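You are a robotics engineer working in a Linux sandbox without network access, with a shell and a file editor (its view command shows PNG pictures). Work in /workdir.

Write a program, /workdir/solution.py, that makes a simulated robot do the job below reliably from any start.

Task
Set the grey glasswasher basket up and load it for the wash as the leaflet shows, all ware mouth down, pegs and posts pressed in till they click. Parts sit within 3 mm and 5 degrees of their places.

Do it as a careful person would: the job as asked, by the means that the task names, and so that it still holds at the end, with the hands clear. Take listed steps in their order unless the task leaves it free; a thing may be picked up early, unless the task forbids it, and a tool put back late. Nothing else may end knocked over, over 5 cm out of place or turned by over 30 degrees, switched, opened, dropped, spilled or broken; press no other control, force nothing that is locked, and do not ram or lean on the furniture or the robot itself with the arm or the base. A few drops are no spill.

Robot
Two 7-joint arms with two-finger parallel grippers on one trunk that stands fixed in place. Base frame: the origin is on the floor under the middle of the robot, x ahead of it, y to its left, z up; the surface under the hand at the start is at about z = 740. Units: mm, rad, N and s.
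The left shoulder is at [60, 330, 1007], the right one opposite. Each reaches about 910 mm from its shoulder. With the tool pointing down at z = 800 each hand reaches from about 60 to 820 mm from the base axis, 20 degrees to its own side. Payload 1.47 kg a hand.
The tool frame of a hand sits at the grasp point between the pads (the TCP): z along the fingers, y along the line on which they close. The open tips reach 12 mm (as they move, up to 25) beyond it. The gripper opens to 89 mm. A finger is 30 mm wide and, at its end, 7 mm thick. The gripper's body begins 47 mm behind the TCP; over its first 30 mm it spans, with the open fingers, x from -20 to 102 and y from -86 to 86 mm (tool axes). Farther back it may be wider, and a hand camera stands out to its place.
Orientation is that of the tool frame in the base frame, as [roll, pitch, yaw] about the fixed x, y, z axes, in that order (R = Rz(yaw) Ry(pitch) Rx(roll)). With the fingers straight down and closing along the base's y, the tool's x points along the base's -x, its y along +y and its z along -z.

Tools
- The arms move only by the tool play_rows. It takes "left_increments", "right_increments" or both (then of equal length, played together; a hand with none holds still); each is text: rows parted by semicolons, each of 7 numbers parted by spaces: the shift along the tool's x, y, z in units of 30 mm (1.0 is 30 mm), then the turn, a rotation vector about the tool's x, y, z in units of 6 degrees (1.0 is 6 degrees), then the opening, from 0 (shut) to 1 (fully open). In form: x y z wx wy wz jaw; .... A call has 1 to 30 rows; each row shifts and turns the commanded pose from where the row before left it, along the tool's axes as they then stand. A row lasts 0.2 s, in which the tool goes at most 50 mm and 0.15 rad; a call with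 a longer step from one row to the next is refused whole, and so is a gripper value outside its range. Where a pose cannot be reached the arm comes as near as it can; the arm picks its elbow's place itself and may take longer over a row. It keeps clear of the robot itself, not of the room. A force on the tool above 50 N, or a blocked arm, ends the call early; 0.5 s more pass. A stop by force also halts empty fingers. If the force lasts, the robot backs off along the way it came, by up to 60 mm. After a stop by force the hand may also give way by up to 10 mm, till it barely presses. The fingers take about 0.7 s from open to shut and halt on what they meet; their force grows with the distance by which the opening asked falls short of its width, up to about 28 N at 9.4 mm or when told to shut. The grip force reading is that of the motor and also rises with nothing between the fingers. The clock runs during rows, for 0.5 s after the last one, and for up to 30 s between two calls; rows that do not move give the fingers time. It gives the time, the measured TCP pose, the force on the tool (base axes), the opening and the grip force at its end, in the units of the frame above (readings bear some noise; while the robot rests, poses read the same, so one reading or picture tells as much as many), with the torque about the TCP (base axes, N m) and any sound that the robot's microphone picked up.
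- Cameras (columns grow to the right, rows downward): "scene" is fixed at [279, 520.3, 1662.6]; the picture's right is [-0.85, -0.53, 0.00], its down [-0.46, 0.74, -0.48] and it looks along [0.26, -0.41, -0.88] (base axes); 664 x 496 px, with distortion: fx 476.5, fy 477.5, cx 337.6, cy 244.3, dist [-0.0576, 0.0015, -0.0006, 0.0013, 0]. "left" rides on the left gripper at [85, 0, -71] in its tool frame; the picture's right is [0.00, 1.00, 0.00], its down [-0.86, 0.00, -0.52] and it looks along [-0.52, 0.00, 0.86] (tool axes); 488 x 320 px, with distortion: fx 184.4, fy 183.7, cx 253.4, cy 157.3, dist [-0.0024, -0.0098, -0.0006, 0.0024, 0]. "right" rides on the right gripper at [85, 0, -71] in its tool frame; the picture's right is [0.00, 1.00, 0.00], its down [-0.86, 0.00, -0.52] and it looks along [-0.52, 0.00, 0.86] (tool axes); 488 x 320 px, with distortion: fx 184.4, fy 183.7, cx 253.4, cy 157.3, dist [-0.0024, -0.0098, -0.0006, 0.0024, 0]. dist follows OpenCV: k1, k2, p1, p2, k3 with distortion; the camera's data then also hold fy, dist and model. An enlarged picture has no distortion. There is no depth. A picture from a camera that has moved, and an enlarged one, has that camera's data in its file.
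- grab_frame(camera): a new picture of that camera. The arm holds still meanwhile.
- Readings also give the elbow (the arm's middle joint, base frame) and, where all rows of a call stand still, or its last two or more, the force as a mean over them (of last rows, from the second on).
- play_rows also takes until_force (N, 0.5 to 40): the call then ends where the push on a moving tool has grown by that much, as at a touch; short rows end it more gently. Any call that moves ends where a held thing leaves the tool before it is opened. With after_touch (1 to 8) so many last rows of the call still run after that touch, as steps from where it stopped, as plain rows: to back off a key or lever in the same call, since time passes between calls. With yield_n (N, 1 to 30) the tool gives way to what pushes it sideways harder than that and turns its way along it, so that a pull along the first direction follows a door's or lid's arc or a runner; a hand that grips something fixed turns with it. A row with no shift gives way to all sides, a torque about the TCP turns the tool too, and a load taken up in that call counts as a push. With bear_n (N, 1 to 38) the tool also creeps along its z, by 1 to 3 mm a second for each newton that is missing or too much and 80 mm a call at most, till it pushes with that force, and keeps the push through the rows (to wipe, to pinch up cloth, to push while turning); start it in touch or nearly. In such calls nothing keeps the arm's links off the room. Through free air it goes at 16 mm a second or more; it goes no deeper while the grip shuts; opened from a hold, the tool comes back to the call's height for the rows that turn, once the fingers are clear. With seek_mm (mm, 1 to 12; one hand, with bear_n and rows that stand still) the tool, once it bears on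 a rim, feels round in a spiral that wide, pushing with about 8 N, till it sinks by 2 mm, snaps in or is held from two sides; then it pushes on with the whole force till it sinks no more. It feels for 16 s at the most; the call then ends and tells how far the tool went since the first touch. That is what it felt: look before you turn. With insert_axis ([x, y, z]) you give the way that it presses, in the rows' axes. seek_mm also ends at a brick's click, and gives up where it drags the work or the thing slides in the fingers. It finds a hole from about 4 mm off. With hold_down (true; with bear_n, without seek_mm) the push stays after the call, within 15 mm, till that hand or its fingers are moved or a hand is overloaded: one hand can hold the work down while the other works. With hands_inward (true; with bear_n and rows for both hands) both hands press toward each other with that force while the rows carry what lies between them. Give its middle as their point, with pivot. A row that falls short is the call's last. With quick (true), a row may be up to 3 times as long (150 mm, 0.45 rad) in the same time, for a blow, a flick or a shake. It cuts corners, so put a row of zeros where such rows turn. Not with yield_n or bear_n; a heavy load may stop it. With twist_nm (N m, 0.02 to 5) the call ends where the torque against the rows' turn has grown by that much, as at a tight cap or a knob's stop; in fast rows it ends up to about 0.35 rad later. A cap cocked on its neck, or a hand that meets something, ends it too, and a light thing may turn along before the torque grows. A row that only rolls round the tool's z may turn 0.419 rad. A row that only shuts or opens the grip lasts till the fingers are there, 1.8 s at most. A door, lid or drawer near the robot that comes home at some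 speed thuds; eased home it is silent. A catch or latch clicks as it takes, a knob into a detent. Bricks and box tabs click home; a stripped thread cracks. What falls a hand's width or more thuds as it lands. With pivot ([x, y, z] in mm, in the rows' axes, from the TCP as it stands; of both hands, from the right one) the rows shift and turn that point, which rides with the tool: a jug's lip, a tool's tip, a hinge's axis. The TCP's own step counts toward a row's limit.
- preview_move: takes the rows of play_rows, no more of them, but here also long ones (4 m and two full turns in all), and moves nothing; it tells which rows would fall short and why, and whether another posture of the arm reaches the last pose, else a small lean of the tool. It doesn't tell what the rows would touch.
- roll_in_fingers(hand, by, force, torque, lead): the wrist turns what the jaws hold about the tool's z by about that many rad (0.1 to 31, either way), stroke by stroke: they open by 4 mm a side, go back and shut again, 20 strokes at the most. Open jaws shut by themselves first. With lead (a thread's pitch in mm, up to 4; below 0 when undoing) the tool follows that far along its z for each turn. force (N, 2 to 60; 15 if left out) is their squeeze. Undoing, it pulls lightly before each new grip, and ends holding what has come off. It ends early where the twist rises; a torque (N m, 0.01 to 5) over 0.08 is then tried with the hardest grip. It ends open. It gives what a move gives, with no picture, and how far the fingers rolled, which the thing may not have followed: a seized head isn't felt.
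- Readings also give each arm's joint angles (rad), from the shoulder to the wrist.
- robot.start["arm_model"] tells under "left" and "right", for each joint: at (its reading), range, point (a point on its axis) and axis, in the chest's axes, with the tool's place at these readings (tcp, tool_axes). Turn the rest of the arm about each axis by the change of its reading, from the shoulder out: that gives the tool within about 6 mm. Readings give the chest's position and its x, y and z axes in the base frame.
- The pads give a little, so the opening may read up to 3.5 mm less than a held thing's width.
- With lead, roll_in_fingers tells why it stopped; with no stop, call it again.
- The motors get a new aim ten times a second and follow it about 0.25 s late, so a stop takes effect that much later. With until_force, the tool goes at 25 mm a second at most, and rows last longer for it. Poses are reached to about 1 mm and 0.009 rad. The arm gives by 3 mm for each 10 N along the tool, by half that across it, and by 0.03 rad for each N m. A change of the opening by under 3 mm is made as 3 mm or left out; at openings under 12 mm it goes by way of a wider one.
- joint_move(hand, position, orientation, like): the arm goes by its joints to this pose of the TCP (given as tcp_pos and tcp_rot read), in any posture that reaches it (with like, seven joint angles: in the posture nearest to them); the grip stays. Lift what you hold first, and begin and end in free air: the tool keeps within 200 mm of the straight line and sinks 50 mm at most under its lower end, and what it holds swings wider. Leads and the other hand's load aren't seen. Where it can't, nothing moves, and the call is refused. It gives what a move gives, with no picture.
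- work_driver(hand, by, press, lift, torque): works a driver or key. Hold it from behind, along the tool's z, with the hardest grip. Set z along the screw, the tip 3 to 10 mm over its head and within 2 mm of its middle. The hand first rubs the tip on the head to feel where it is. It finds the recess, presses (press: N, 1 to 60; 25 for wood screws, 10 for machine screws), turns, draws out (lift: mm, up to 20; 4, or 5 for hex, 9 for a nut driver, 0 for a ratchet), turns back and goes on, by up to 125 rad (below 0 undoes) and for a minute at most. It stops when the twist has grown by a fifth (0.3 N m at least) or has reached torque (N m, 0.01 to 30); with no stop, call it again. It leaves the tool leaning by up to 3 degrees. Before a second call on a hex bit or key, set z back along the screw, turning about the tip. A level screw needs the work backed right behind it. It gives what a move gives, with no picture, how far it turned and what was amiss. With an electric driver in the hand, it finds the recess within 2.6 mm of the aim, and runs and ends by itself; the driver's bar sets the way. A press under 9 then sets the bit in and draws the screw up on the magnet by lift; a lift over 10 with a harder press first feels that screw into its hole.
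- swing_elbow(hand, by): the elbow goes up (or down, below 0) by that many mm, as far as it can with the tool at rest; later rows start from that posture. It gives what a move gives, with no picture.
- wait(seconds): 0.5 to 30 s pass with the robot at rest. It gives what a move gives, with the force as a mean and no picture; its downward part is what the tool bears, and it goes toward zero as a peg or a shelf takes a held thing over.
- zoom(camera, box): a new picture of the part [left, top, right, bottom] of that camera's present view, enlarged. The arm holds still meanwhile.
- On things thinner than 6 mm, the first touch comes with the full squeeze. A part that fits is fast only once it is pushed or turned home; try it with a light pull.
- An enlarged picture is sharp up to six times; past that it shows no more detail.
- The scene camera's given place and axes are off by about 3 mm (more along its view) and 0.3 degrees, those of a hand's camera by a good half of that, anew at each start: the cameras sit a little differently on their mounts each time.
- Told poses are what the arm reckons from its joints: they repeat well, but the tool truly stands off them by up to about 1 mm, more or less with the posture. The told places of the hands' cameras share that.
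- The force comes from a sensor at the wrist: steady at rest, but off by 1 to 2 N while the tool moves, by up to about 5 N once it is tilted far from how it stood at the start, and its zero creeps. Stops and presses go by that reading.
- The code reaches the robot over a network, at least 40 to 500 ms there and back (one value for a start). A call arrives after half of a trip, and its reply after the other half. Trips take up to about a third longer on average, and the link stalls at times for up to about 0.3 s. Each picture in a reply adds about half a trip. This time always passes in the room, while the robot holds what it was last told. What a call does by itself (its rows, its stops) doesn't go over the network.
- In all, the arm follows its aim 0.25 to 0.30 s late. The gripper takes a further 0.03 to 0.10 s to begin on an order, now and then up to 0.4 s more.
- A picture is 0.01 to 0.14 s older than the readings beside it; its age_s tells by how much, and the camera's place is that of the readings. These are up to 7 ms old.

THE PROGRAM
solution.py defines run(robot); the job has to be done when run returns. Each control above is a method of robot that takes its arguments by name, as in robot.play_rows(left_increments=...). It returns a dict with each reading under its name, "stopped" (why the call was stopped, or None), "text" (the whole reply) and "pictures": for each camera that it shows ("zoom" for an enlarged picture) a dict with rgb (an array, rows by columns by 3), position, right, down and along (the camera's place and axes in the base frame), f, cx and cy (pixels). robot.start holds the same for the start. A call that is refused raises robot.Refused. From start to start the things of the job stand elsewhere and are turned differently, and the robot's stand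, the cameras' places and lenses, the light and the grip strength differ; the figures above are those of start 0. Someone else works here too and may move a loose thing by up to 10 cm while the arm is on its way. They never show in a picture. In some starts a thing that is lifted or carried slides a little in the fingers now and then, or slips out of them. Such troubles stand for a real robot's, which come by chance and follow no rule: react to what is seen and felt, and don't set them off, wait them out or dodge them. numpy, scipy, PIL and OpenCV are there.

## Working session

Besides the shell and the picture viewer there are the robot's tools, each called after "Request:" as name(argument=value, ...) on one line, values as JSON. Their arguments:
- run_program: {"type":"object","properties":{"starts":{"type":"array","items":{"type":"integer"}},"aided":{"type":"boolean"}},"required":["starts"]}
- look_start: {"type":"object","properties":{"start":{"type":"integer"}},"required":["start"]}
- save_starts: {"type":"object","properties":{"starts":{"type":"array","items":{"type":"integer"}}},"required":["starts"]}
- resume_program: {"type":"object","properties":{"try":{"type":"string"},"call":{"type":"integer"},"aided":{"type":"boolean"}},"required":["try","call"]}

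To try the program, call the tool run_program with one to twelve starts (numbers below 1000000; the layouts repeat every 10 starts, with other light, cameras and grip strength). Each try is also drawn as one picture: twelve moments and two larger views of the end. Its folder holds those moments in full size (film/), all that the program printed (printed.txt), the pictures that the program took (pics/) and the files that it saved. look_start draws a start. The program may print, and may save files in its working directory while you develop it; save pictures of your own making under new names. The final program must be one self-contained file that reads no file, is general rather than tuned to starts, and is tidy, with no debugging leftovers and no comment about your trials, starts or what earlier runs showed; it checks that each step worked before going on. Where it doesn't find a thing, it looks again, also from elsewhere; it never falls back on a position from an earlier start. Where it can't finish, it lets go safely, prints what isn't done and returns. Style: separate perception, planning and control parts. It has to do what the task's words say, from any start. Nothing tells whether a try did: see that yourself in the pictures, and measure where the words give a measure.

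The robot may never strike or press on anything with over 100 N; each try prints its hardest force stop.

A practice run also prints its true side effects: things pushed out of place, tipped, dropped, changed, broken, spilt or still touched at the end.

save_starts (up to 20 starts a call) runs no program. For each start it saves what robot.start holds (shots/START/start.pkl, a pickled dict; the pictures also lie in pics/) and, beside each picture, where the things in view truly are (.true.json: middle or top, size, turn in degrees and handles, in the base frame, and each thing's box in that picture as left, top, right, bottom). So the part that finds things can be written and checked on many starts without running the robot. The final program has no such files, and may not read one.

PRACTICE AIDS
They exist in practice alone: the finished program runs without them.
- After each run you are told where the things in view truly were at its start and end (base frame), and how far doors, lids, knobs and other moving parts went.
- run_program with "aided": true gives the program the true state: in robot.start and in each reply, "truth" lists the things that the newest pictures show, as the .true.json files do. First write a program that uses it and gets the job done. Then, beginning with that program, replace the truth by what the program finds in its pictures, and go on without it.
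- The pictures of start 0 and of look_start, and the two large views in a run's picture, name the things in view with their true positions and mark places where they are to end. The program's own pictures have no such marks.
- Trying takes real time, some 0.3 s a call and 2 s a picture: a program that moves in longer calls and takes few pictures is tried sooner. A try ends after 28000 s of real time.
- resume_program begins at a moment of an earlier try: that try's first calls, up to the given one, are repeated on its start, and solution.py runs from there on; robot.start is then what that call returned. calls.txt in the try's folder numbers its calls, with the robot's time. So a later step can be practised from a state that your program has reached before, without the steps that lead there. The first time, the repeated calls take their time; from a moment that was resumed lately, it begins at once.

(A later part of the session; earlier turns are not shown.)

```bash
cd /workdir; cat src/65_skills.py
```

```text
# =============================================================================
# Control: looking and moving about the table
# =============================================================================

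PARTS_SIDE = [(-130, 40), (-130, -180), (-130, -400), (130, -400), (170, -180), (170, 40)]
WARE_SIDE = [(60, 200), (60, 360), (-110, 360), (-110, 200)]


def from_direction(wanted, weight=2.0):
    """The cost of a line of sight that should be this one."""
    return lambda direction: weight * angle_between(direction, wanted) ** 2


def across(views, target, angle=45 * DEG):
    """The cost of a line of sight that should cross those of the given views, and come from above."""
    def cost(direction):
        crossing = sum((angle_between(direction, target - view.eye) - angle) ** 2 for view in views)
        return 4 * crossing + 0.7 * angle_between(direction, -Z) ** 2
    return cost


def around(point, reach):
    return np.add(point[0], (-reach, reach)), np.add(point[1], (-reach, reach))


class Scout:
    """Moves the arms about the table and keeps the scene up to date."""

    def __init__(self, rig, scene):
        self.rig, self.scene = rig, scene

    def other_arm(self, arm):
        """The solids of the other arm and of what it holds."""
        other = self.rig.other(arm)
        return other.solids + (other.load.solids if other.held else [])

    def route(self, arm, goal):
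        router = Router(arm.chain, arm.joints, arm.opening, arm.held, self.scene.solids(), self.other_arm(arm))
        poses = router.plan(arm.aim, goal, self.scene.table)
        return poses if poses and (self.rig.other(arm).parked or not arm.would_meet_itself(poses)) else None

    def travel(self, arm, goal):
        poses = self.route(arm, goal)
        if poses is None:
            raise Blocked(f"there is no free way for the {arm.side} hand")
        arm.follow(poses)

    def park(self, arm):
        """Bring an arm to its rest, and into its usual posture if it has strayed from that."""
        if not arm.parked:
            self.travel(arm, arm.rest)
        shoulder, upper_arm, forearm = arm.joints[[0, 2, 4]]
        usual = abs(shoulder) < 1 and -0.45 < upper_arm < 1.1 and abs(forearm) < 1
        if arm.twisted or not (usual or arm.held):
            arm.change_posture(arm.rest)

    def make_way(self, arm):
        """Park the other arm, and an empty one too if it has to untwist."""
        self.park(self.rig.other(arm))
        if arm.twisted and not arm.held:
            self.park(arm)

    def spread(self, arm):
        """Open a hand fully, after lifting it if it has no room for that."""
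        if room(arm.pose, FULL_OPENING, self.scene.solids(), 22) < 22:
            self.travel(arm, within_reach(arm.chain, shifted(arm.aim, Z * 70)))
        arm.set_jaw(FULL_OPENING)

    def free_arm(self, point):
        """The empty hand that is nearer to the point."""
        return min(self.rig.arms, key=lambda arm: (bool(arm.held), np.linalg.norm(arm.chain.shoulder - point)))

    def go_to_view(self, arm, points, distance, direction_cost, without=None, keep_clear=()):
        """Bring a hand's camera to where it sees the points; tells whether that could be done."""
        screens = [solid for solid in self.scene.solids(without)[1:] + self.rig.other(arm).solids
                   if solid.distance(points).min() < distance]
        barred = []
        while len(barred) < 4:
            pose = plan_view(arm.chain, arm.pose, arm.opening, self.scene.solids(), [*self.other_arm(arm), *keep_clear],
                             points, distance, direction_cost, screens, barred)
            if pose is None:
                break
            poses = self.route(arm, pose)
            if poses:
                arm.follow(poses)
                return True
            barred.append(pose)
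        return False

    def close_views(self, points, margin, distance, without=None, count=2):
        """Enlarged views of the points from different sides, and from new ones after each miss there."""
        arm, misses = self.free_arm(points.mean(0)), self.scene.misses_at(points.mean(0))
        first = turn(Z * 2.1 * misses) @ (0.5 if misses else 0.3, 0, -1)
        self.make_way(arm)
        self.spread(arm)
        views = []
        for _ in range(count):
            cost = across(views, points.mean(0)) if views else from_direction(first)
            if self.go_to_view(arm, points, distance, cost, without):
                arm.calibrate()
                views.append(arm.look(points, margin))
        if not views:
            raise Trouble("no view could be had")
        return views

    def sweep(self, spots):
        """Whole pictures from high over the given spots of the table."""
        views = []
        for spot in spots:
            arm = self.free_arm(spot)
            self.make_way(arm)
            self.spread(arm)
            if self.go_to_view(arm, spot[None], 340, from_direction(-Z, 4)):
                arm.calibrate()
                views.append(arm.look())
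        return views

    # --- The basket ---

    def find_basket(self):
        """Find the basket with no guess but the table's height."""
        for spot in ((580, 50), (560, 250), (560, -150), (700, 50)):
            views = self.sweep([np.array([*spot, TABLE_GUESS])])
            if views:
                basket = match_marks(BASKET, views, np.add(spot[0], (-170, 170)), np.add(spot[1], (-250, 250)),
                                     TABLE_GUESS + BASKET_HEIGHT + np.arange(-24, 25, 8), np.arange(-30, 31, 2) * DEG)
                if self.measure_basket(basket, views, 0.45) and self.check_basket():
                    return
        raise Trouble("the basket is not to be seen")

    def basket_views(self):
        return self.close_views(carry(self.scene.basket.pose, BASKET.marks[0][::20]), 20, 290)

    def check_basket(self):
        """Measure the basket from close by; tells whether it is about where it was thought to be."""
        return self.measure_basket(self.scene.basket, self.basket_views(), 0.6)

    def measure_basket(self, basket, views, least_score):
        for reaches in ((9, 7, 5, 4), (3, 2, 1.2, 0.8)):
            load = [place.thing.at(basket.pose) for place in self.scene.places if place.thing]
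            basket = fit(basket, views, LEVEL, reaches=reaches, blockers=solids_of(load + self.scene.loose))
        if basket.score > least_score:
            self.scene.basket = basket
        return basket.score > least_score

    # --- Loose things ---

    def survey(self, kinds, attempt=0):
        """Look over the table for these kinds; later attempts look farther afield and from elsewhere."""
        scene = self.scene
        own_side, other_side = (WARE_SIDE, PARTS_SIDE) if kinds[0] in WARE else (PARTS_SIDE, WARE_SIDE)
        offsets = np.add(own_side + other_side * (attempt > 0), [(0, 0), (-45, 60), (45, -60)][attempt % 3])
        views = self.sweep([scene.basket.pose[:3, 3] + (x, y, -BASKET_HEIGHT) for x, y in offsets])
        area = scene.span((-250, 340), (-560, 560) if attempt else (130, 520) if kinds[0] in WARE else (-560, 135))
        if not scene.fixtures and own_side is PARTS_SIDE:
            scene.fixtures = find_leaflet(views, *scene.span((130, 400), (-450, 350)), scene.table)
            scene.fixtures += find_canisters(views, *scene.span((-100, 300), (-680, -460)), scene.table)
        self.note(kinds, views, *area, anyhow=attempt > 0)

    def look_round(self, thing):
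        """Look for a thing near where it was last known to be."""
        scene = self.scene
        scene.forget([thing])
        spot = np.array([*thing.middle[:2], scene.table + 30])
        reach = 190 if thing.kind in DIVIDERS else 135
        views = self.close_views(spot[None], reach + 15, 300, count=3)
        self.note([thing.kind], views, *around(spot, reach), anyhow=True)

    def note(self, kinds, views, xs, ys, anyhow):
        """Replace what is known of these kinds in an area by what the views show."""
        scene = self.scene
        former = [thing for thing in scene.loose if thing.kind in kinds
                  and xs[0] < thing.middle[0] < xs[1] and ys[0] < thing.middle[1] < ys[1]]
        scene.forget([thing for thing in former if not (thing.kind in DIVIDERS and thing.upright and thing.score > SURE
                                                        and support(thing, views, scene.solids(thing)[1:]) > GLIMPSED)])
        for kind in kinds:
            if scene.missing(kind):
                dividers = [thing for thing in scene.loose if thing.kind in DIVIDERS]
                if kind.stem and dividers and scene.holder is None:
                    scene.holder = holder_under(dividers, views, scene.table)
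                scene.loose += self.search(kind, views, xs, ys, anyhow)
        large = [thing for thing in scene.loose if not thing.kind.stem]
        for thing in large:
            if thing.kind in kinds:
                screens = scene.solids(thing)[1:] + solids_of(other for other in large if other is not thing)
                thing.score = max(thing.score, support(thing, views, screens))

    def search(self, kind, views, xs, ys, anyhow=False):
        """Things of a kind in an area, as they are wont to lie, or else anyhow."""
        scene, table = self.scene, self.scene.table
        others = scene.placed + [thing for thing in scene.loose if not thing.kind.stem and proven(thing)]
        blockers = solids_of(others + [scene.basket]) + (scene.holder.solids[1:] if scene.holder else [])
        if kind in DIVIDERS:
            found = find_dividers(kind, views, xs, ys, table + HOLDER_HEIGHT + DIVIDER_HEIGHT)
            found = [thing for thing in found if clearance(thing.middle, [scene.inside]) > 0]
            if anyhow:
                sure = [thing for thing in found if thing.score > PLAIN]
                found += find_fallen_dividers(kind, views, xs, ys, (table + 2, table + 130), blockers + solids_of(sure),
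                                              solids_of(others + sure) + scene.fixtures)
            twins = solids_of(thing for thing in others if thing.kind is kind)
            found = without_overlaps(thing for thing in found if clearance(thing.middle, twins) > 13)
            return found[:scene.missing(kind)]
        tries = (16 if kind is POST else 5) + 3 * scene.missing(kind)
        taken = blockers + scene.fixtures
        if kind in WARE:
            found = find_round(kind, views, xs, ys, [table + TRAY_HEIGHT + kind.height / 2], Z[None], UPRIGHT, tries,
                               blockers, taken + [scene.inside])
        else:
            heights = table + np.r_[kind.radius + np.array([0, 7, 15]), [50] * (kind is POST)]
            found = find_round(kind, views, xs, ys, heights, LYING_OR_STANDING, LOOSE, tries, blockers,
                               taken + [scene.inside])
            found = [best_of([thing, refit_spigot(thing, views, blockers)]) if 0.5 < thing.score < 0.9 else thing
                     for thing in found]
        if anyhow:
            heights = table + np.arange(0.9 * kind.radius, 2 * kind.radius + 85, 0.6 * kind.radius)
            found += find_round(kind, views, xs, ys, heights, ANY_DIRECTION, LOOSE, tries, blockers,
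                                taken + solids_of(thing for thing in found if thing.score > PLAIN))
        if kind is POST:
            for thing in found:
                thing.score *= min(1.0, darker_share(thing, views, blockers) / 0.8)
        return without_overlaps(filter(scene.admits, found))

    def inspect(self, hint):
        """Look closely at a thing; returns it as it is now, or None if it is not there, and the views."""
        scene, kind = self.scene, hint.kind
        views = self.close_views(hint.skin(25), 50 if kind.stem else 15, 200 if kind.stem else 250, hint)
        scene.forget([hint])
        if kind.stem:
            self.note_neighbours(hint, views)
        frame, reaches = hint.pose[:3, :3], (7, 5, 3, 2, 1.2, 0.8)
        blockers = [solid for solid in scene.solids()[1:] if solid.distance(hint.middle) > 0]
        if kind.stem:
            seen = refit_spigot(fit(hint, views, LOOSE, frame, reaches, blockers), views, blockers)
            seen = laid_flat(seen, views, scene.floor_under(seen.middle), blockers)
        else:
            freedom = (20, 20, 1, 0.002, 0.002, 0.2) if hint.upright else LOOSE
            seen = refit_divider(steady_fit(hint, views, freedom, LOOSE, frame, reaches, blockers), views, blockers)
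            seen = right_way_up(seen, views, blockers) if kind in DIVIDERS and not seen.upright else seen
        if proven(seen) and (kind in DIVIDERS or scene.admits(seen)):
            scene.loose.append(seen)
        rivals = [thing for thing in scene.loose
                  if thing.kind is kind and np.linalg.norm(thing.middle - hint.middle) < 18 and proven(thing)]
        best = best_of(rivals)
        scene.forget([thing for thing in rivals if thing is not best])
        return best, views

    def note_neighbours(self, hint, views):
        """Measure the holder and the small parts that the views show whole."""
        scene = self.scene

        def in_sight(thing):
            return min(view.sees(thing.corners).mean() for view in views) > 0.7

        near = [thing for thing in scene.loose if thing.kind.stem and in_sight(thing)]
        if scene.holder and clearance(hint.middle, scene.holder.solids[1:]) < 45:
            scene.holder = fit(scene.holder, views, (1.5, 1.5, 0.1, 1e-4, 1e-4, 0.005), reaches=(3, 2, 1.2, 0.8),
                               blockers=solids_of(near + [hint]))
        found = [thing for kind in PEGS + [POST] if scene.missing(kind)
                 for thing in self.search(kind, views, *around(hint.middle, 60)) if proven(thing) and in_sight(thing)]
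        scene.forget([thing for thing in scene.loose if thing.kind.stem and (
            thing in near and thing.score < PLAIN or clearance(thing.middle, solids_of(found)) < 0)])
        scene.loose += found

    def locate(self, kind):
        """A loose thing of this kind, seen from close by, and the views that show it."""
        scene = self.scene
        for attempt in range(4):
            for _ in range(8):
                hint = max((thing for thing in scene.loose if thing.kind is kind), key=scene.promise, default=None)
                if hint is None or scene.promise(hint) < (0.6, 0.5, 0.3, -np.inf)[attempt]:
                    break
                thing, views = self.inspect(hint)
                if thing:
                    return thing, views
                scene.misses.append(hint.middle)
                if hint.score > (PLAIN if kind.stem else SURE):
                    self.look_round(hint)
            if attempt < 3:
                self.survey([kind], attempt)
        raise Lost(f"no {kind.name} is to be found")


# =============================================================================
# Control: handling things
# =============================================================================

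class Handler:
    """Picks things up, passes them between the hands and seats them."""

    def __init__(self, rig, scene, scout):
        self.rig, self.scene, self.scout = rig, scene, scout

    @contextmanager
    def venture(self, tool):
        """Remembers the tool pose if the step goes wrong, so that another is tried next."""
        try:
            yield
        except Trouble:
            self.scene.failed_tools.append(tool)
            raise

    def take(self, arm, thing, tool, grasp):
        """Feel the way in to a grasp and close the hand; tells whether the thing is between the fingers."""
        arm.settle(backed(tool, 30))
        if arm.feel(30 * tool[:3, 2], 4) > 27:
            arm.set_jaw(0)
            if max(0 if grasp.rough else grasp.width - 5, EMPTY_GRIP) < arm.opening < grasp.width + 2.5:
                arm.held = Thing(thing.kind, inverse(arm.pose) @ thing.pose, 0 if grasp.rough else thing.score)
                return True
            arm.set_jaw(grasp.opening)
        arm.move(backed(tool, APPROACH))
        return False

    def best_pick(self, scene, thing, place):
        """The cost, the grasp and the arm for picking a thing up; the grasp is None if there is no way."""
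        plans = [(*plan_pick(arm.chain, self.rig.other(arm).chain, scene, thing, place), arm) for arm in self.rig.arms]
        return min(plans, key=lambda plan: plan[0])

    def grab(self, thing, views, grasp, arm, solids):
        """Go to a thing among the given solids, see that it is still there, and close the hand on it."""
        self.scout.make_way(arm)
        arm.set_jaw(grasp.opening)
        with self.venture(thing.pose @ grasp.tool):
            self.scout.travel(arm, backed(thing.pose @ grasp.tool, APPROACH))
            view = arm.look(thing.corners, 8)
            freedom = (2, 2, 2, 0.03, 0.03, 0.03) if thing.kind.stem else (2, 2, 0.5, 0.002, 0.002, 0.01)
            seen = fit(thing, views + [view], freedom, reaches=(2.5, 1.5, 1), blockers=solids[1:])
            if support(seen, [view], solids[1:]) < GLIMPSED:
                raise Astray("is no longer where it was", thing)
            if not self.take(arm, seen, seen.pose @ grasp.tool, grasp):
                raise Astray("did not come between the fingers", thing)

    def pick(self, thing, views, grasp, arm):
        self.grab(thing, views, grasp, arm, self.scene.solids(thing))
        self.scene.forget([thing] + self.scene.shadows_of(thing))
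        if thing.upright and clearance(thing.middle, [self.scene.inside]) > 0:
            self.scene.vacated.append(arm.load)
        arm.feel(Z * 24, 20, 4)

    def check_load(self, arm, views):
        """Measure how the thing sits in the fingers."""
        load = find_in_hand(arm.load, arm.pose, views, self.scene.solids()[1:])
        if load is None:
            arm.check_grip()
            raise Trouble(f"the {arm.held.kind.name} can't be made out in the hand")
        arm.held = load.at(inverse(arm.pose))

    def hand_over(self, giver, pose, grasp):
        taker, kind = self.rig.other(giver), giver.held.kind
        self.scout.park(taker)
        with self.venture(pose @ grasp.tool):
            self.scout.travel(giver, pose @ giver.grasp.tool)
            taker.set_jaw(grasp.opening)
            self.scout.travel(taker, backed(pose @ grasp.tool, APPROACH))
            self.check_load(giver, [arm.look(giver.load.corners, 12) for arm in (giver, taker)])
            tool = nearest_twin(giver.load, pose) @ grasp.tool
            if least_gap(carry(tool, finger_points(round(grasp.width))), giver.solids, 3) < 0:
                raise Trouble(f"the {kind.name} has shifted in the fingers")
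            if not self.take(taker, giver.load, tool, grasp):
                raise Trouble(f"the {kind.name} could not be taken over")
        giver.held = None
        giver.set_jaw(max(giver.opening, 2 * kind.radius if kind.stem else 0) + 12)
        giver.move(backed(giver.aim, APPROACH))
        self.check_load(taker, [arm.look(taker.load.corners, 12) for arm in (giver, taker)])
        self.scout.park(giver)

    def lay_down(self, arm):
        """Put the held thing on a free spot."""
        tool = plan_lay_down(arm.chain, self.scene, arm.load, arm.grasp)
        if tool is None:
            raise Trouble("there is no free spot")
        self.scout.park(self.rig.other(arm))
        with self.venture(tool):
            self.scout.travel(arm, shifted(tool, Z * 35))
            arm.settle(shifted(tool, Z * 30))
            if arm.feel(-Z * 37, 3) < 20:
                self.scene.misses.append(arm.held.at(tool).middle)
                arm.move(shifted(tool, Z * 35))
                raise Trouble("the spot is not free")
        self.scene.loose.append(Thing(arm.held.kind, arm.load.pose, 1.0))
        self.let_go(arm)

    def let_go(self, arm):
        arm.held = None
        arm.set_jaw(arm.opening + 10)
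        arm.move(within_reach(arm.chain, shifted(arm.aim, Z * APPROACH)))

    # --- At the basket ---

    def registered(self, views, load=()):
        """The views, made to agree with the basket as far as they show it; one at least has to."""
        scene = self.scene
        if not sum(register(view, scene.basket, solids_of([*scene.placed, *load])) for view in views):
            raise Astray("is not where it was", scene.basket)
        return views

    def height_left(self, arm, place):
        return arm.load.pose[2, 3] - self.scene.seat(place)[2, 3]

    def seating_tool(self, arm, place):
        """The tool pose that puts the held thing on its seat."""
        return nearest_twin(Thing(place.kind, self.scene.seat(place)), arm.load.pose) @ arm.grasp.tool

    def hover(self, arm, place, tool):
        """Hold the thing over its seat, clear of the basket's load; returns the arms that can watch it."""
        scout, watcher = self.scout, self.rig.other(arm)
        seated = arm.held.at(tool)
        rise = max(place.entry + 20, self.scene.skyline + 10 - seated.corners[:, 2].min())
        scout.park(watcher)
        scout.travel(arm, within_reach(arm.chain, shifted(tool, Z * rise)))
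        watcher.set_jaw(FULL_OPENING)
        watching = scout.go_to_view(watcher, seated.skin(25) + Z * (place.entry + 14), 200 if place.kind.stem else 280,
                                    side_view(seated, tool), keep_clear=arm.solids_at(tool))
        return [arm, watcher] if watching else [arm]

    def line_up(self, arm, place, lookers):
        """Measure the held thing against the basket, and bring it close over its seat."""
        mouth = self.scene.seat(place)[:3, 3] + Z * place.entry / 2
        for _ in range(4):
            points = np.vstack([arm.load.corners, mouth])
            self.check_load(arm, self.registered([looker.look(points, 22) for looker in lookers], [arm.load]))
            tool = self.seating_tool(arm, place)
            if pose_gap(tool, arm.pose)[1] > 0.12 or room(tool, arm.opening, self.scene.solids(place), 2) < -1:
                raise Trouble(f"the {place.kind.name} has shifted in the fingers")
            aside = np.abs(arm.held.at(tool).corners - arm.load.corners)[:, :2].max()
            if aside < 0.8 and self.height_left(arm, place) < place.entry + 22:
                break
            arm.settle(shifted(tool, Z * (place.entry + 8)))

    def lower(self, arm, place, short_by):
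        """Lower the thing by feel, trying a little to each side where it catches; tells whether it got down."""
        for aside in (0 * X, 1.3 * X, -2.6 * X, 1.3 * (X + Y), -2.6 * Y):
            if aside.any():
                arm.play([shifted(arm.aim, arm.load.pose[:3, :3] @ aside + Z * 2.5)])
            arm.feel(-Z * (self.height_left(arm, place) - short_by), 5)
            if self.height_left(arm, place) < max(short_by, 0) + 2:
                return True
        return False

    def insert(self, arm, place):
        """Bring the lined-up thing down on its seat; tells whether it went in."""
        if place.kind in DIVIDERS:
            # An end that catches on its guide would turn the divider in the fingers with hardly any force.
            arm.feel(-Z * (self.height_left(arm, place) - place.entry - 2), 5)
            arm.ease_down(self.height_left(arm, place) - BASKET_DEPTH + 6)
            return self.lower(arm, place, -2)
        if place.kind in WARE:
            if not self.lower(arm, place, 3):
                return False
            arm.settle(self.seating_tool(arm, place))
            return True
        arm.feel(-Z * (self.height_left(arm, place) + 3), 5)
        if self.height_left(arm, place) < place.entry + 2:
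            arm.press(self.height_left(arm, place) + 1.5, 30)
        return self.height_left(arm, place) < place.entry - 4

    def seat(self, arm, place, tool):
        """Put the held thing in its place, and measure how it sits."""
        scene, clicks = self.scene, self.rig.clicks
        with self.venture(tool):
            lookers = self.hover(arm, place, tool)
            self.line_up(arm, place, lookers)
            if not self.insert(arm, place):
                arm.feel(Z * (place.entry + 10 - self.height_left(arm, place)), 25, 4)
                raise Trouble("it did not go in")
        seated = arm.load
        place.thing = Thing(place.kind, inverse(scene.basket.pose) @ seated.pose)
        place.clicked = bool(place.kind.stem) and self.rig.clicks > clicks
        self.let_go(arm)
        self.measure(place, self.registered([looker.look(seated.corners, 22) for looker in lookers]))
        self.scout.park(self.rig.other(arm))

    def mend(self, place):
        """Look again at a thing that sits badly; press it home, or lift it out for another try."""
        scene = self.scene
        views = self.scout.close_views(place.thing.at(scene.basket.pose).corners, 45, 230, place, count=3)
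        self.measure(place, self.registered(views))
        if place.done:
            return
        seated, thing = place.thing, place.thing.at(scene.basket.pose)
        place.thing, place.tries, place.leeway = None, place.tries + 1, min(place.leeway + 0.3, MOST_LEEWAY)
        if thing.score < GLIMPSED:
            raise Astray("is not in its place", thing)
        _, grasp, arm = self.best_pick(scene, thing, place)
        place.thing = seated
        if grasp is None:
            raise Trouble("it sits badly and can't be taken out")
        if place.kind.stem and place.tries % 3 and np.linalg.norm((seated.pose - place.pose)[:2, 3]) < 2.5:
            return self.press_home(arm, place, (thing.pose @ grasp.tool)[:3, :3])
        self.grab(thing, views, grasp, arm, scene.solids(place))
        place.thing = None
        arm.feel(Z * (place.entry + 10), 25, 4)

    def press_home(self, arm, place, axes):
        """Press on the top of a peg or post with the shut fingers."""
        top = carry(self.scene.basket.pose @ place.thing.pose, Z * place.kind.height)
        tool, clicks = make_pose(top + Z * 10 - axes[:, 2] * tip_reach(0), axes), self.rig.clicks
        self.scout.make_way(arm)
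        arm.set_jaw(0)
        self.scout.travel(arm, shifted(tool, Z * 10))
        arm.settle(tool)
        arm.feel(-Z * 16, 4)
        arm.press(place.entry + 2, 39)
        place.clicked = self.rig.clicks > clicks
        if place.clicked:
            place.thing = Thing(place.kind, place.pose)
        arm.move(within_reach(arm.chain, shifted(arm.aim, Z * APPROACH)))

    def measure(self, place, views):
        """Measure how a thing sits in the basket."""
        scene, kind = self.scene, place.kind
        thing, blockers = place.thing.at(scene.basket.pose), scene.solids(place)[1:]
        reaches = (6, 4, 3, 2, 1.2, 0.8)
        if kind in WARE:
            standing = Thing(kind, shifted(scene.seat(place), (thing.middle - scene.seat(place)[:3, 3]) * (1, 1, 0)))
            seen = fit_on_floor(standing, views, reaches, blockers)
        else:
            freedom = (5, 5, 5, 0.004, 0.004, 0.1) if kind.stem else (0.2, 3, 0.5, 0.03, 0.005, 0.03)
            seen = fit(thing, views, freedom, thing.pose[:3, :3], reaches, blockers)
            anew = refit_divider(seen, views, blockers) if seen.score < PLAIN else seen
            seen = anew if anew.score > seen.score + CLEARLY else seen
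        place.thing = seen.at(inverse(scene.basket.pose))
```

```bash
cd /workdir; cat src/70_job.py; cat dev/dbg.py
```

```text
# =============================================================================
# The job
# =============================================================================

class Job:
    """Fills the leaflet's places one by one, and sets right what goes wrong on the way."""

    def __init__(self, robot):
        self.rig, self.scene = Rig(robot), Scene()
        self.scout = Scout(self.rig, self.scene)
        self.handler = Handler(self.rig, self.scene, self.scout)

    @property
    def carrier(self):
        return next((arm for arm in self.rig.arms if arm.held), None)

    def persist(self, what, step, done=None, tries=24):
        """Repeat a step till it is done, or else till it goes through; tells whether that came about."""
        trouble = None
        while tries > 0:
            try:
                if trouble:
                    self.recover(trouble)
                trouble = None
                if done and done():
                    return True
                step()
                if not done:
                    return True
            except Trouble as raised:
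                print(f"{what}: {raised}")
                trouble = raised
            tries -= 8 if isinstance(trouble, Lost) else 1
        return bool(done and done())

    def recover(self, trouble):
        self.part_arms(all_the_way=isinstance(trouble, Blocked))
        if isinstance(trouble, Astray) and trouble.thing.kind is BASKET:
            if not self.scout.check_basket():
                self.scout.find_basket()
        elif isinstance(trouble, Astray):
            place = self.scene.place_under(trouble.thing) if isinstance(trouble, Slipped) else None
            if place:
                place.thing = Thing(place.kind, place.pose)
            else:
                self.scout.look_round(trouble.thing)

    def part_arms(self, all_the_way=True):
        """Get the arms to their rests, whichever is free to go first; or else only one of them."""
        arms = sorted(self.rig.arms, key=lambda arm: (bool(arm.held), -arm.pose[2, 3]))
        for attempt, arm in enumerate(arms * 3):
            if not all_the_way and any(arm.parked for arm in arms):
                return
            try:
                self.scout.park(arm)
            except Blocked:
                if attempt:
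                    away = unit((arm.pose - self.rig.other(arm).pose)[:3, 3] * (1, 1, 0))
                    arm.feel(40 * away + 40 * Z, 8, 5)

    def get_ready(self):
        for arm in self.rig.arms:
            arm.change_posture(arm.rest)
        self.scout.find_basket()
        self.scout.survey(WARE)
        self.scout.survey(DIVIDERS + PEGS + [POST])

    def advance(self, place):
        """Take the next step that brings a thing to this place."""
        arm = self.carrier
        if arm is None:
            return self.handler.mend(place) if place.thing else self.fetch(place)
        if arm.held.kind is place.kind and not place.thing and not arm.grasp.rough:
            _, tool = plan_place(arm.chain, self.scene, place, arm.grasp)
            if tool is not None:
                return self.handler.seat(arm, place, tool)
            plan = plan_handover(arm.chain, self.rig.other(arm).chain, self.scene, place, arm.grasp)
            if plan is not None:
                return self.handler.hand_over(arm, *plan)
        return self.handler.lay_down(arm)

    def fetch(self, place):
        """Pick up a thing for the place, or else a neighbour that bars the way to it."""
        scene = self.scene
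        thing, views = self.scout.locate(place.kind)
        _, grasp, arm = self.handler.best_pick(scene, thing, place)
        if grasp is not None:
            return self.handler.pick(thing, views, grasp, arm)
        scene.misses.append(thing.middle)
        for other in sorted(scene.loose, key=lambda other: np.linalg.norm(other.middle - thing.middle))[1:3]:
            if other.kind.stem and self.handler.best_pick(scene.variant([other]), thing, place)[1] is not None:
                return self.shift(other)
        raise Trouble(f"the {thing.kind.name} lies where it can't be taken")

    def shift(self, hint):
        """Move a peg or post to a free spot."""
        place = self.scene.next_place(hint.kind)
        thing = None
        if place and not self.carrier:
            thing, views = self.scout.inspect(hint)
        if thing:
            _, grasp, arm = self.handler.best_pick(self.scene, thing, place)
            if grasp is None:
                raise Trouble(f"the {thing.kind.name} lies where it can't be taken")
            self.handler.pick(thing, views, grasp, arm)
        if self.carrier:
            self.handler.lay_down(self.carrier)

    def hemmed_in_posts(self):
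        """The posts that would be hard to reach once the ware and the other posts stand in the basket."""
        scene, finished = self.scene, self.scene.variant(finished=True)
        return [thing for thing in scene.loose
                if thing.kind is POST and thing.score > 0.55 and clearance(thing.middle, [scene.inside]) < 130
                and self.handler.best_pick(finished, thing, finished.places[-1])[0] > DETOUR_COST]

    def review(self):
        """Measure all the ware once more, since later steps may have shifted it."""
        views = self.handler.registered(self.scout.basket_views())
        for place in self.scene.places:
            if place.kind in WARE:
                self.handler.measure(place, views)

    def fill(self, kinds):
        """Go through the places of these kinds in their order; tells whether all of them got done."""
        return all(self.persist(place.name, lambda: self.advance(place), lambda: place.done)
                   for place in self.scene.places if place.kind in kinds)

    def check_ware(self, leeway):
        """Set right any ware that is off by more than the leeway; tells whether all of it now sits well."""
        for place in self.scene.places:
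            place.leeway = max(place.leeway, leeway)
        self.persist("looking over the ware", self.review, tries=3)
        return self.fill(WARE)

    def work(self):
        """Take the leaflet's steps, each only once the one before is done."""
        if not self.fill(DIVIDERS + PEGS):
            return
        for post in self.hemmed_in_posts():
            self.persist("making room", lambda: self.shift(post), tries=3)
        if self.fill(WARE) and self.check_ware(2.2) and self.fill([POST]):
            self.check_ware(MOST_LEEWAY)

    def finish(self):
        self.persist("letting go", lambda: self.handler.lay_down(self.carrier), lambda: not self.carrier, 5)
        self.persist("parking", self.part_arms, lambda: all(arm.parked for arm in self.rig.arms), 3)
        for place in self.scene.places:
            if not place.done:
                print(f"not done: the {place.name}")

    def run(self):
        if self.persist("looking over the table", self.get_ready, tries=3):
            self.work()
        self.finish()


def run(robot):
    Job(robot).run()

# ---- debug wrappers (development only) ----
import time as _t, pickle as _pk, os as _os, traceback as _tb
np.set_printoptions(precision=2,suppress=True,linewidth=200)
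_S={'t':0,'n':0,'pic':0,'depth':0,'calls':0}
_print=print
def _log(*a):
    with open('log.txt','a') as f: _print('[%5.0f #%d]'%(_S['t'],_S['calls']),' '*_S['depth'],*a,file=f)
def print(*a):
    with open('log.txt','a') as f: _print(*a,file=f)
    _S['said']=_S.get('said',0)+1
    if _S['said']<6 or str(a[0]).startswith(('not done','real','Traceback')): _print(*a)
def _d(t):
    if t is None: return 'None'
    if isinstance(t,Thing): return '<%s %s ax%s yaw%.1f s%.2f>'%(t.kind.name,t.pose[:3,3].round(1),t.axis.round(3),np.degrees(yaw_of(t.pose)),t.score)
    if isinstance(t,Grasp): return '<G p%s z%s w%.1f/%.1f c%.2f%s>'%(t.tool[:3,3].round(1),t.tool[:3,2].round(2),t.width,t.opening,t.cost,' ROUGH'*t.rough)
    if isinstance(t,np.ndarray) and t.shape==(4,4): return '<T %s z%s x%s>'%(t[:3,3].round(1),t[:3,2].round(2),t[:3,0].round(2))
    if isinstance(t,View): return 'v%d'%t.n
    if isinstance(t,(list,tuple)): return '['+' '.join(_d(x) for x in t[:12])+']'
    if isinstance(t,Arm): return t.side
    if isinstance(t,Place): return t.name
    if isinstance(t,Kind): return t.name
    if isinstance(t,(float,np.floating)): return '%.2f'%t
    if isinstance(t,(bool,int,np.bool_)): return str(t)
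    if isinstance(t,np.ndarray) and t.size<8: return str(t)
    return '.'
_call=Rig.call
def _c(self,control,**k):
    r=_call(self,control,**k); _S['calls']+=1; _S['t']=self.readings['time']
    if _S.get('trace'): a=_S['trace']; _log('   . F',a.reading('force'),'z %.1f'%a.pose[2,3],'xy',a.pose[:2,3].round(1),'lead',(a.aim-a.pose)[:3,3].round(1))
    odd=[l for l in r['text'].split('\n') if not l.startswith(('left_','right_','time','chest')) and 'joints allow' not in l and l.strip() and 'stops so far' not in l and 'every row is in reach' not in l]
    if odd and control not in('zoom','grab_frame'): _log('  ~',control,' | '.join(odd)[:230])
    return r
Rig.call=_c
_look=Arm.look
def _l(self,*a,**k):
    v=_look(self,*a,**k); _S['pic']+=1; v.n=_S['pic']; _os.makedirs('v',exist_ok=True)
    d=dict(v.__dict__); d['rgb']=np.clip(v.rgb,0,255).astype(np.uint8); d['blockers']=[(s.pose,s.half,s.round) for s in v.blockers]; d['tool']=self.pose; d['opening']=self.opening
    _pk.dump(d,open('v/%d.pkl'%v.n,'wb')); return v
Arm.look=_l
def _plain(x):
    if isinstance(x,Thing): return ('T',x.kind.name,x.pose,x.score)
    if isinstance(x,View): return ('V',x.n,x.eye)
    if isinstance(x,Solid): return ('S',x.pose,x.half,x.round)
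    if isinstance(x,Kind): return ('K',x.name)
    if isinstance(x,Grasp): return ('G',x.tool,x.width,x.cost,x.play,x.rough)
    if isinstance(x,Chain): return ('C','left' if x.shoulder[1]>0 else 'right')
    if isinstance(x,Place): return ('P',x.name)
    if isinstance(x,Scene): return ('Sc',_plain(x.basket),_plain(x.holder),_plain(x.fixtures),_plain(x.loose),[_plain(p.thing) for p in x.places],[p.clicked for p in x.places],_plain(x.vacated),list(x.misses),list(x.failed_tools))
    if isinstance(x,(list,tuple)): return [_plain(y) for y in x]
    if isinstance(x,(np.ndarray,float,int,np.floating,bool,np.bool_)) or x is None: return x
    return None
_REC=[]
def _wrap(owner,name,pre=False,post=True,inner=False,extra=None):
    f=owner[name] if isinstance(owner,dict) else getattr(owner,name)
    def g(*a,**k):
        if inner and _S.get('in'): return f(*a,**k)
        args=a if isinstance(owner,dict) or owner is Arm else a[1:]
        if pre: _log('>',name,*[_d(x) for x in args]); _S['depth']+=1
        t0=_t.time(); pa=_plain(a) if inner else None
        if inner: _S['in']=True
        try: r=f(*a,**k)
        finally:
            if pre: _S['depth']-=1
            if inner: _S['in']=False
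        tag=''
        if inner: _REC.append((name,pa if name not in('register','support','measure_mount') else None,{q:_plain(w) for q,w in k.items()},_plain(r))); tag='r%d'%(len(_REC)-1)
        if post: _log(name,tag,*([] if pre else [x for x in map(_d,args) if x!='.' and '. .' not in x and not x.startswith('<') and len(x)<40 and not x[1:2].isdigit()]),'->',_d(r),extra(*a) if extra else '','(%.0fs)'%(_t.time()-t0) if _t.time()-t0>1.5 else '')
        return r
    if isinstance(owner,dict): owner[name]=g
    else: setattr(owner,name,g)
for _n in 'find_fallen_dividers refit_divider right_way_up laid_flat fit_on_floor steady_fit refit_spigot fit find_round find_dividers find_in_hand measure_mount register holder_under support plan_pick plan_place plan_handover plan_lay_down'.split(): _wrap(globals(),_n,inner=True)
for _n in 'find_leaflet find_canisters'.split(): _wrap(globals(),_n,inner=True)
for _n in 'survey inspect look_round find_basket check_basket'.split(): _wrap(Scout,_n,pre=True,post=False)
for _n in 'pick mend hand_over lay_down seat press_home'.split(): _wrap(Handler,_n,pre=True,post=False)
_wrap(Handler,'take',extra=lambda s,arm,*a:'w=%.1f F=%s'%(arm.opening,arm.reading('force')))
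_wrap(Handler,'measure',extra=lambda s,place,*a:'ERR %s %.1fmm %.1fdeg s%.2f clicks %d'%((place.thing.pose-place.pose)[:3,3],place.error[0],place.error[1]/DEG,place.thing.score,s.rig.clicks))
_press=Arm.press
def _p(self,*a):
    _S['trace']=self; r=_press(self,*a); _S['trace']=None; return r
Arm.press=_p
_wrap(Arm,'press')
_wrap(Arm,'feel',extra=lambda arm,way,force,*a:'of %.1f f%s F=%s q=%s'%(np.linalg.norm(way),force,arm.reading('force'),arm.reading('joint angles')))
_wrap(Arm,'change_posture')
_route=Scout.route
def _r(self,arm,goal):
    t0=_t.time(); r=_route(self,arm,goal)
    if r is None or _t.time()-t0>3:
        _REC.append(('route',[_plain(self.scene),arm.side,goal,[(a.aim,a.pose,a.joints,a.opening,_plain(a.held)) for a in self.rig.arms]],{},None))
        _log('route r%d'%(len(_REC)-1),arm.side,_d(arm.aim),_d(goal),'NONE' if r is None else len(r),'(%.0fs)'%(_t.time()-t0))
    return r
Scout.route=_r
_wrap(Job,'review',pre=True,post=False)
_KINDS={k.name:k for k in [BASKET,HOLDER,LONG_DIVIDER,CROSS_DIVIDER,POST]+PEGS+WARE}
def _un(x):
    if isinstance(x,list): return [_un(y) for y in x]
    if isinstance(x,tuple):
        if x[0]=='T': return Thing(_KINDS[x[1]],x[2],x[3])
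        if x[0]=='S': return Solid(*x[1:])
    return x
_STATES={}
_adv=Job.advance
def _a(self,place):
    _STATES[_S['calls']]=(_plain(self.scene),[(a.aim,a.jaw,_plain(a.held),a.gains,list(a.mount_errors)) for a in self.rig.arms],dict((k,v) for k,v in self.rig.readings.items() if k not in('pictures','truth')))
    _pk.dump(_STATES,open('states.pkl','wb')); _pk.dump((_REC,{}),open('rec.pkl','wb'))
    if _S['t']>4300: raise SystemError('too long')
    return _adv(self,place)
Job.advance=_a
def _resume(robot,run_name,call):
    root='/workdir/runs/%s/'%run_name; now=robot.start
    robot.start=_pk.load(open(root+'start.pkl','rb')); _pk.dump(robot.start,open('start.pkl','wb'))
    job=Job(robot); sc,arms,readings=_pk.load(open(root+'states.pkl','rb'))[call]
    job.rig.readings.update(readings); job.rig.readings.update(now); _S['calls']=call
    s=job.scene; s.basket,s.holder,s.fixtures,s.loose=map(_un,sc[1:5])
    for p,t in zip(s.places,sc[5]): p.thing=_un(t)
    for p,c in zip(s.places,sc[6] if len(sc)>6 else [bool(p.thing and p.kind.stem) for p in s.places]): p.clicked=c
    if len(sc)>6: s.vacated,s.misses,s.failed_tools=_un(sc[7]),sc[8],sc[9]
    for a,(aim,jaw,held,gains,me) in zip(job.rig.arms,arms): a.aim,a.jaw,a.held,a.gains,a.mount_errors=aim,jaw,_un(held),gains,me
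    job.rig.call('wait',seconds=0.5); globals().get('AFTER',lambda j:(j.work(),j.finish()))(job)
_run=run
def run(robot):
    t0=_t.time()
    _pk.dump(robot.start,open('start.pkl','wb'))
    try: _resume(robot,*RESUME) if 'RESUME' in globals() else _run(robot)
    except Exception: print(_tb.format_exc())
    _pk.dump((_REC,{k:v for k,v in robot.start.items() if k!='pictures'}),open('rec.pkl','wb')); print('real %.0f s, sim %.0f s, %d lines'%(_t.time()-t0,_S['t'],_S.get('said',0)))
```

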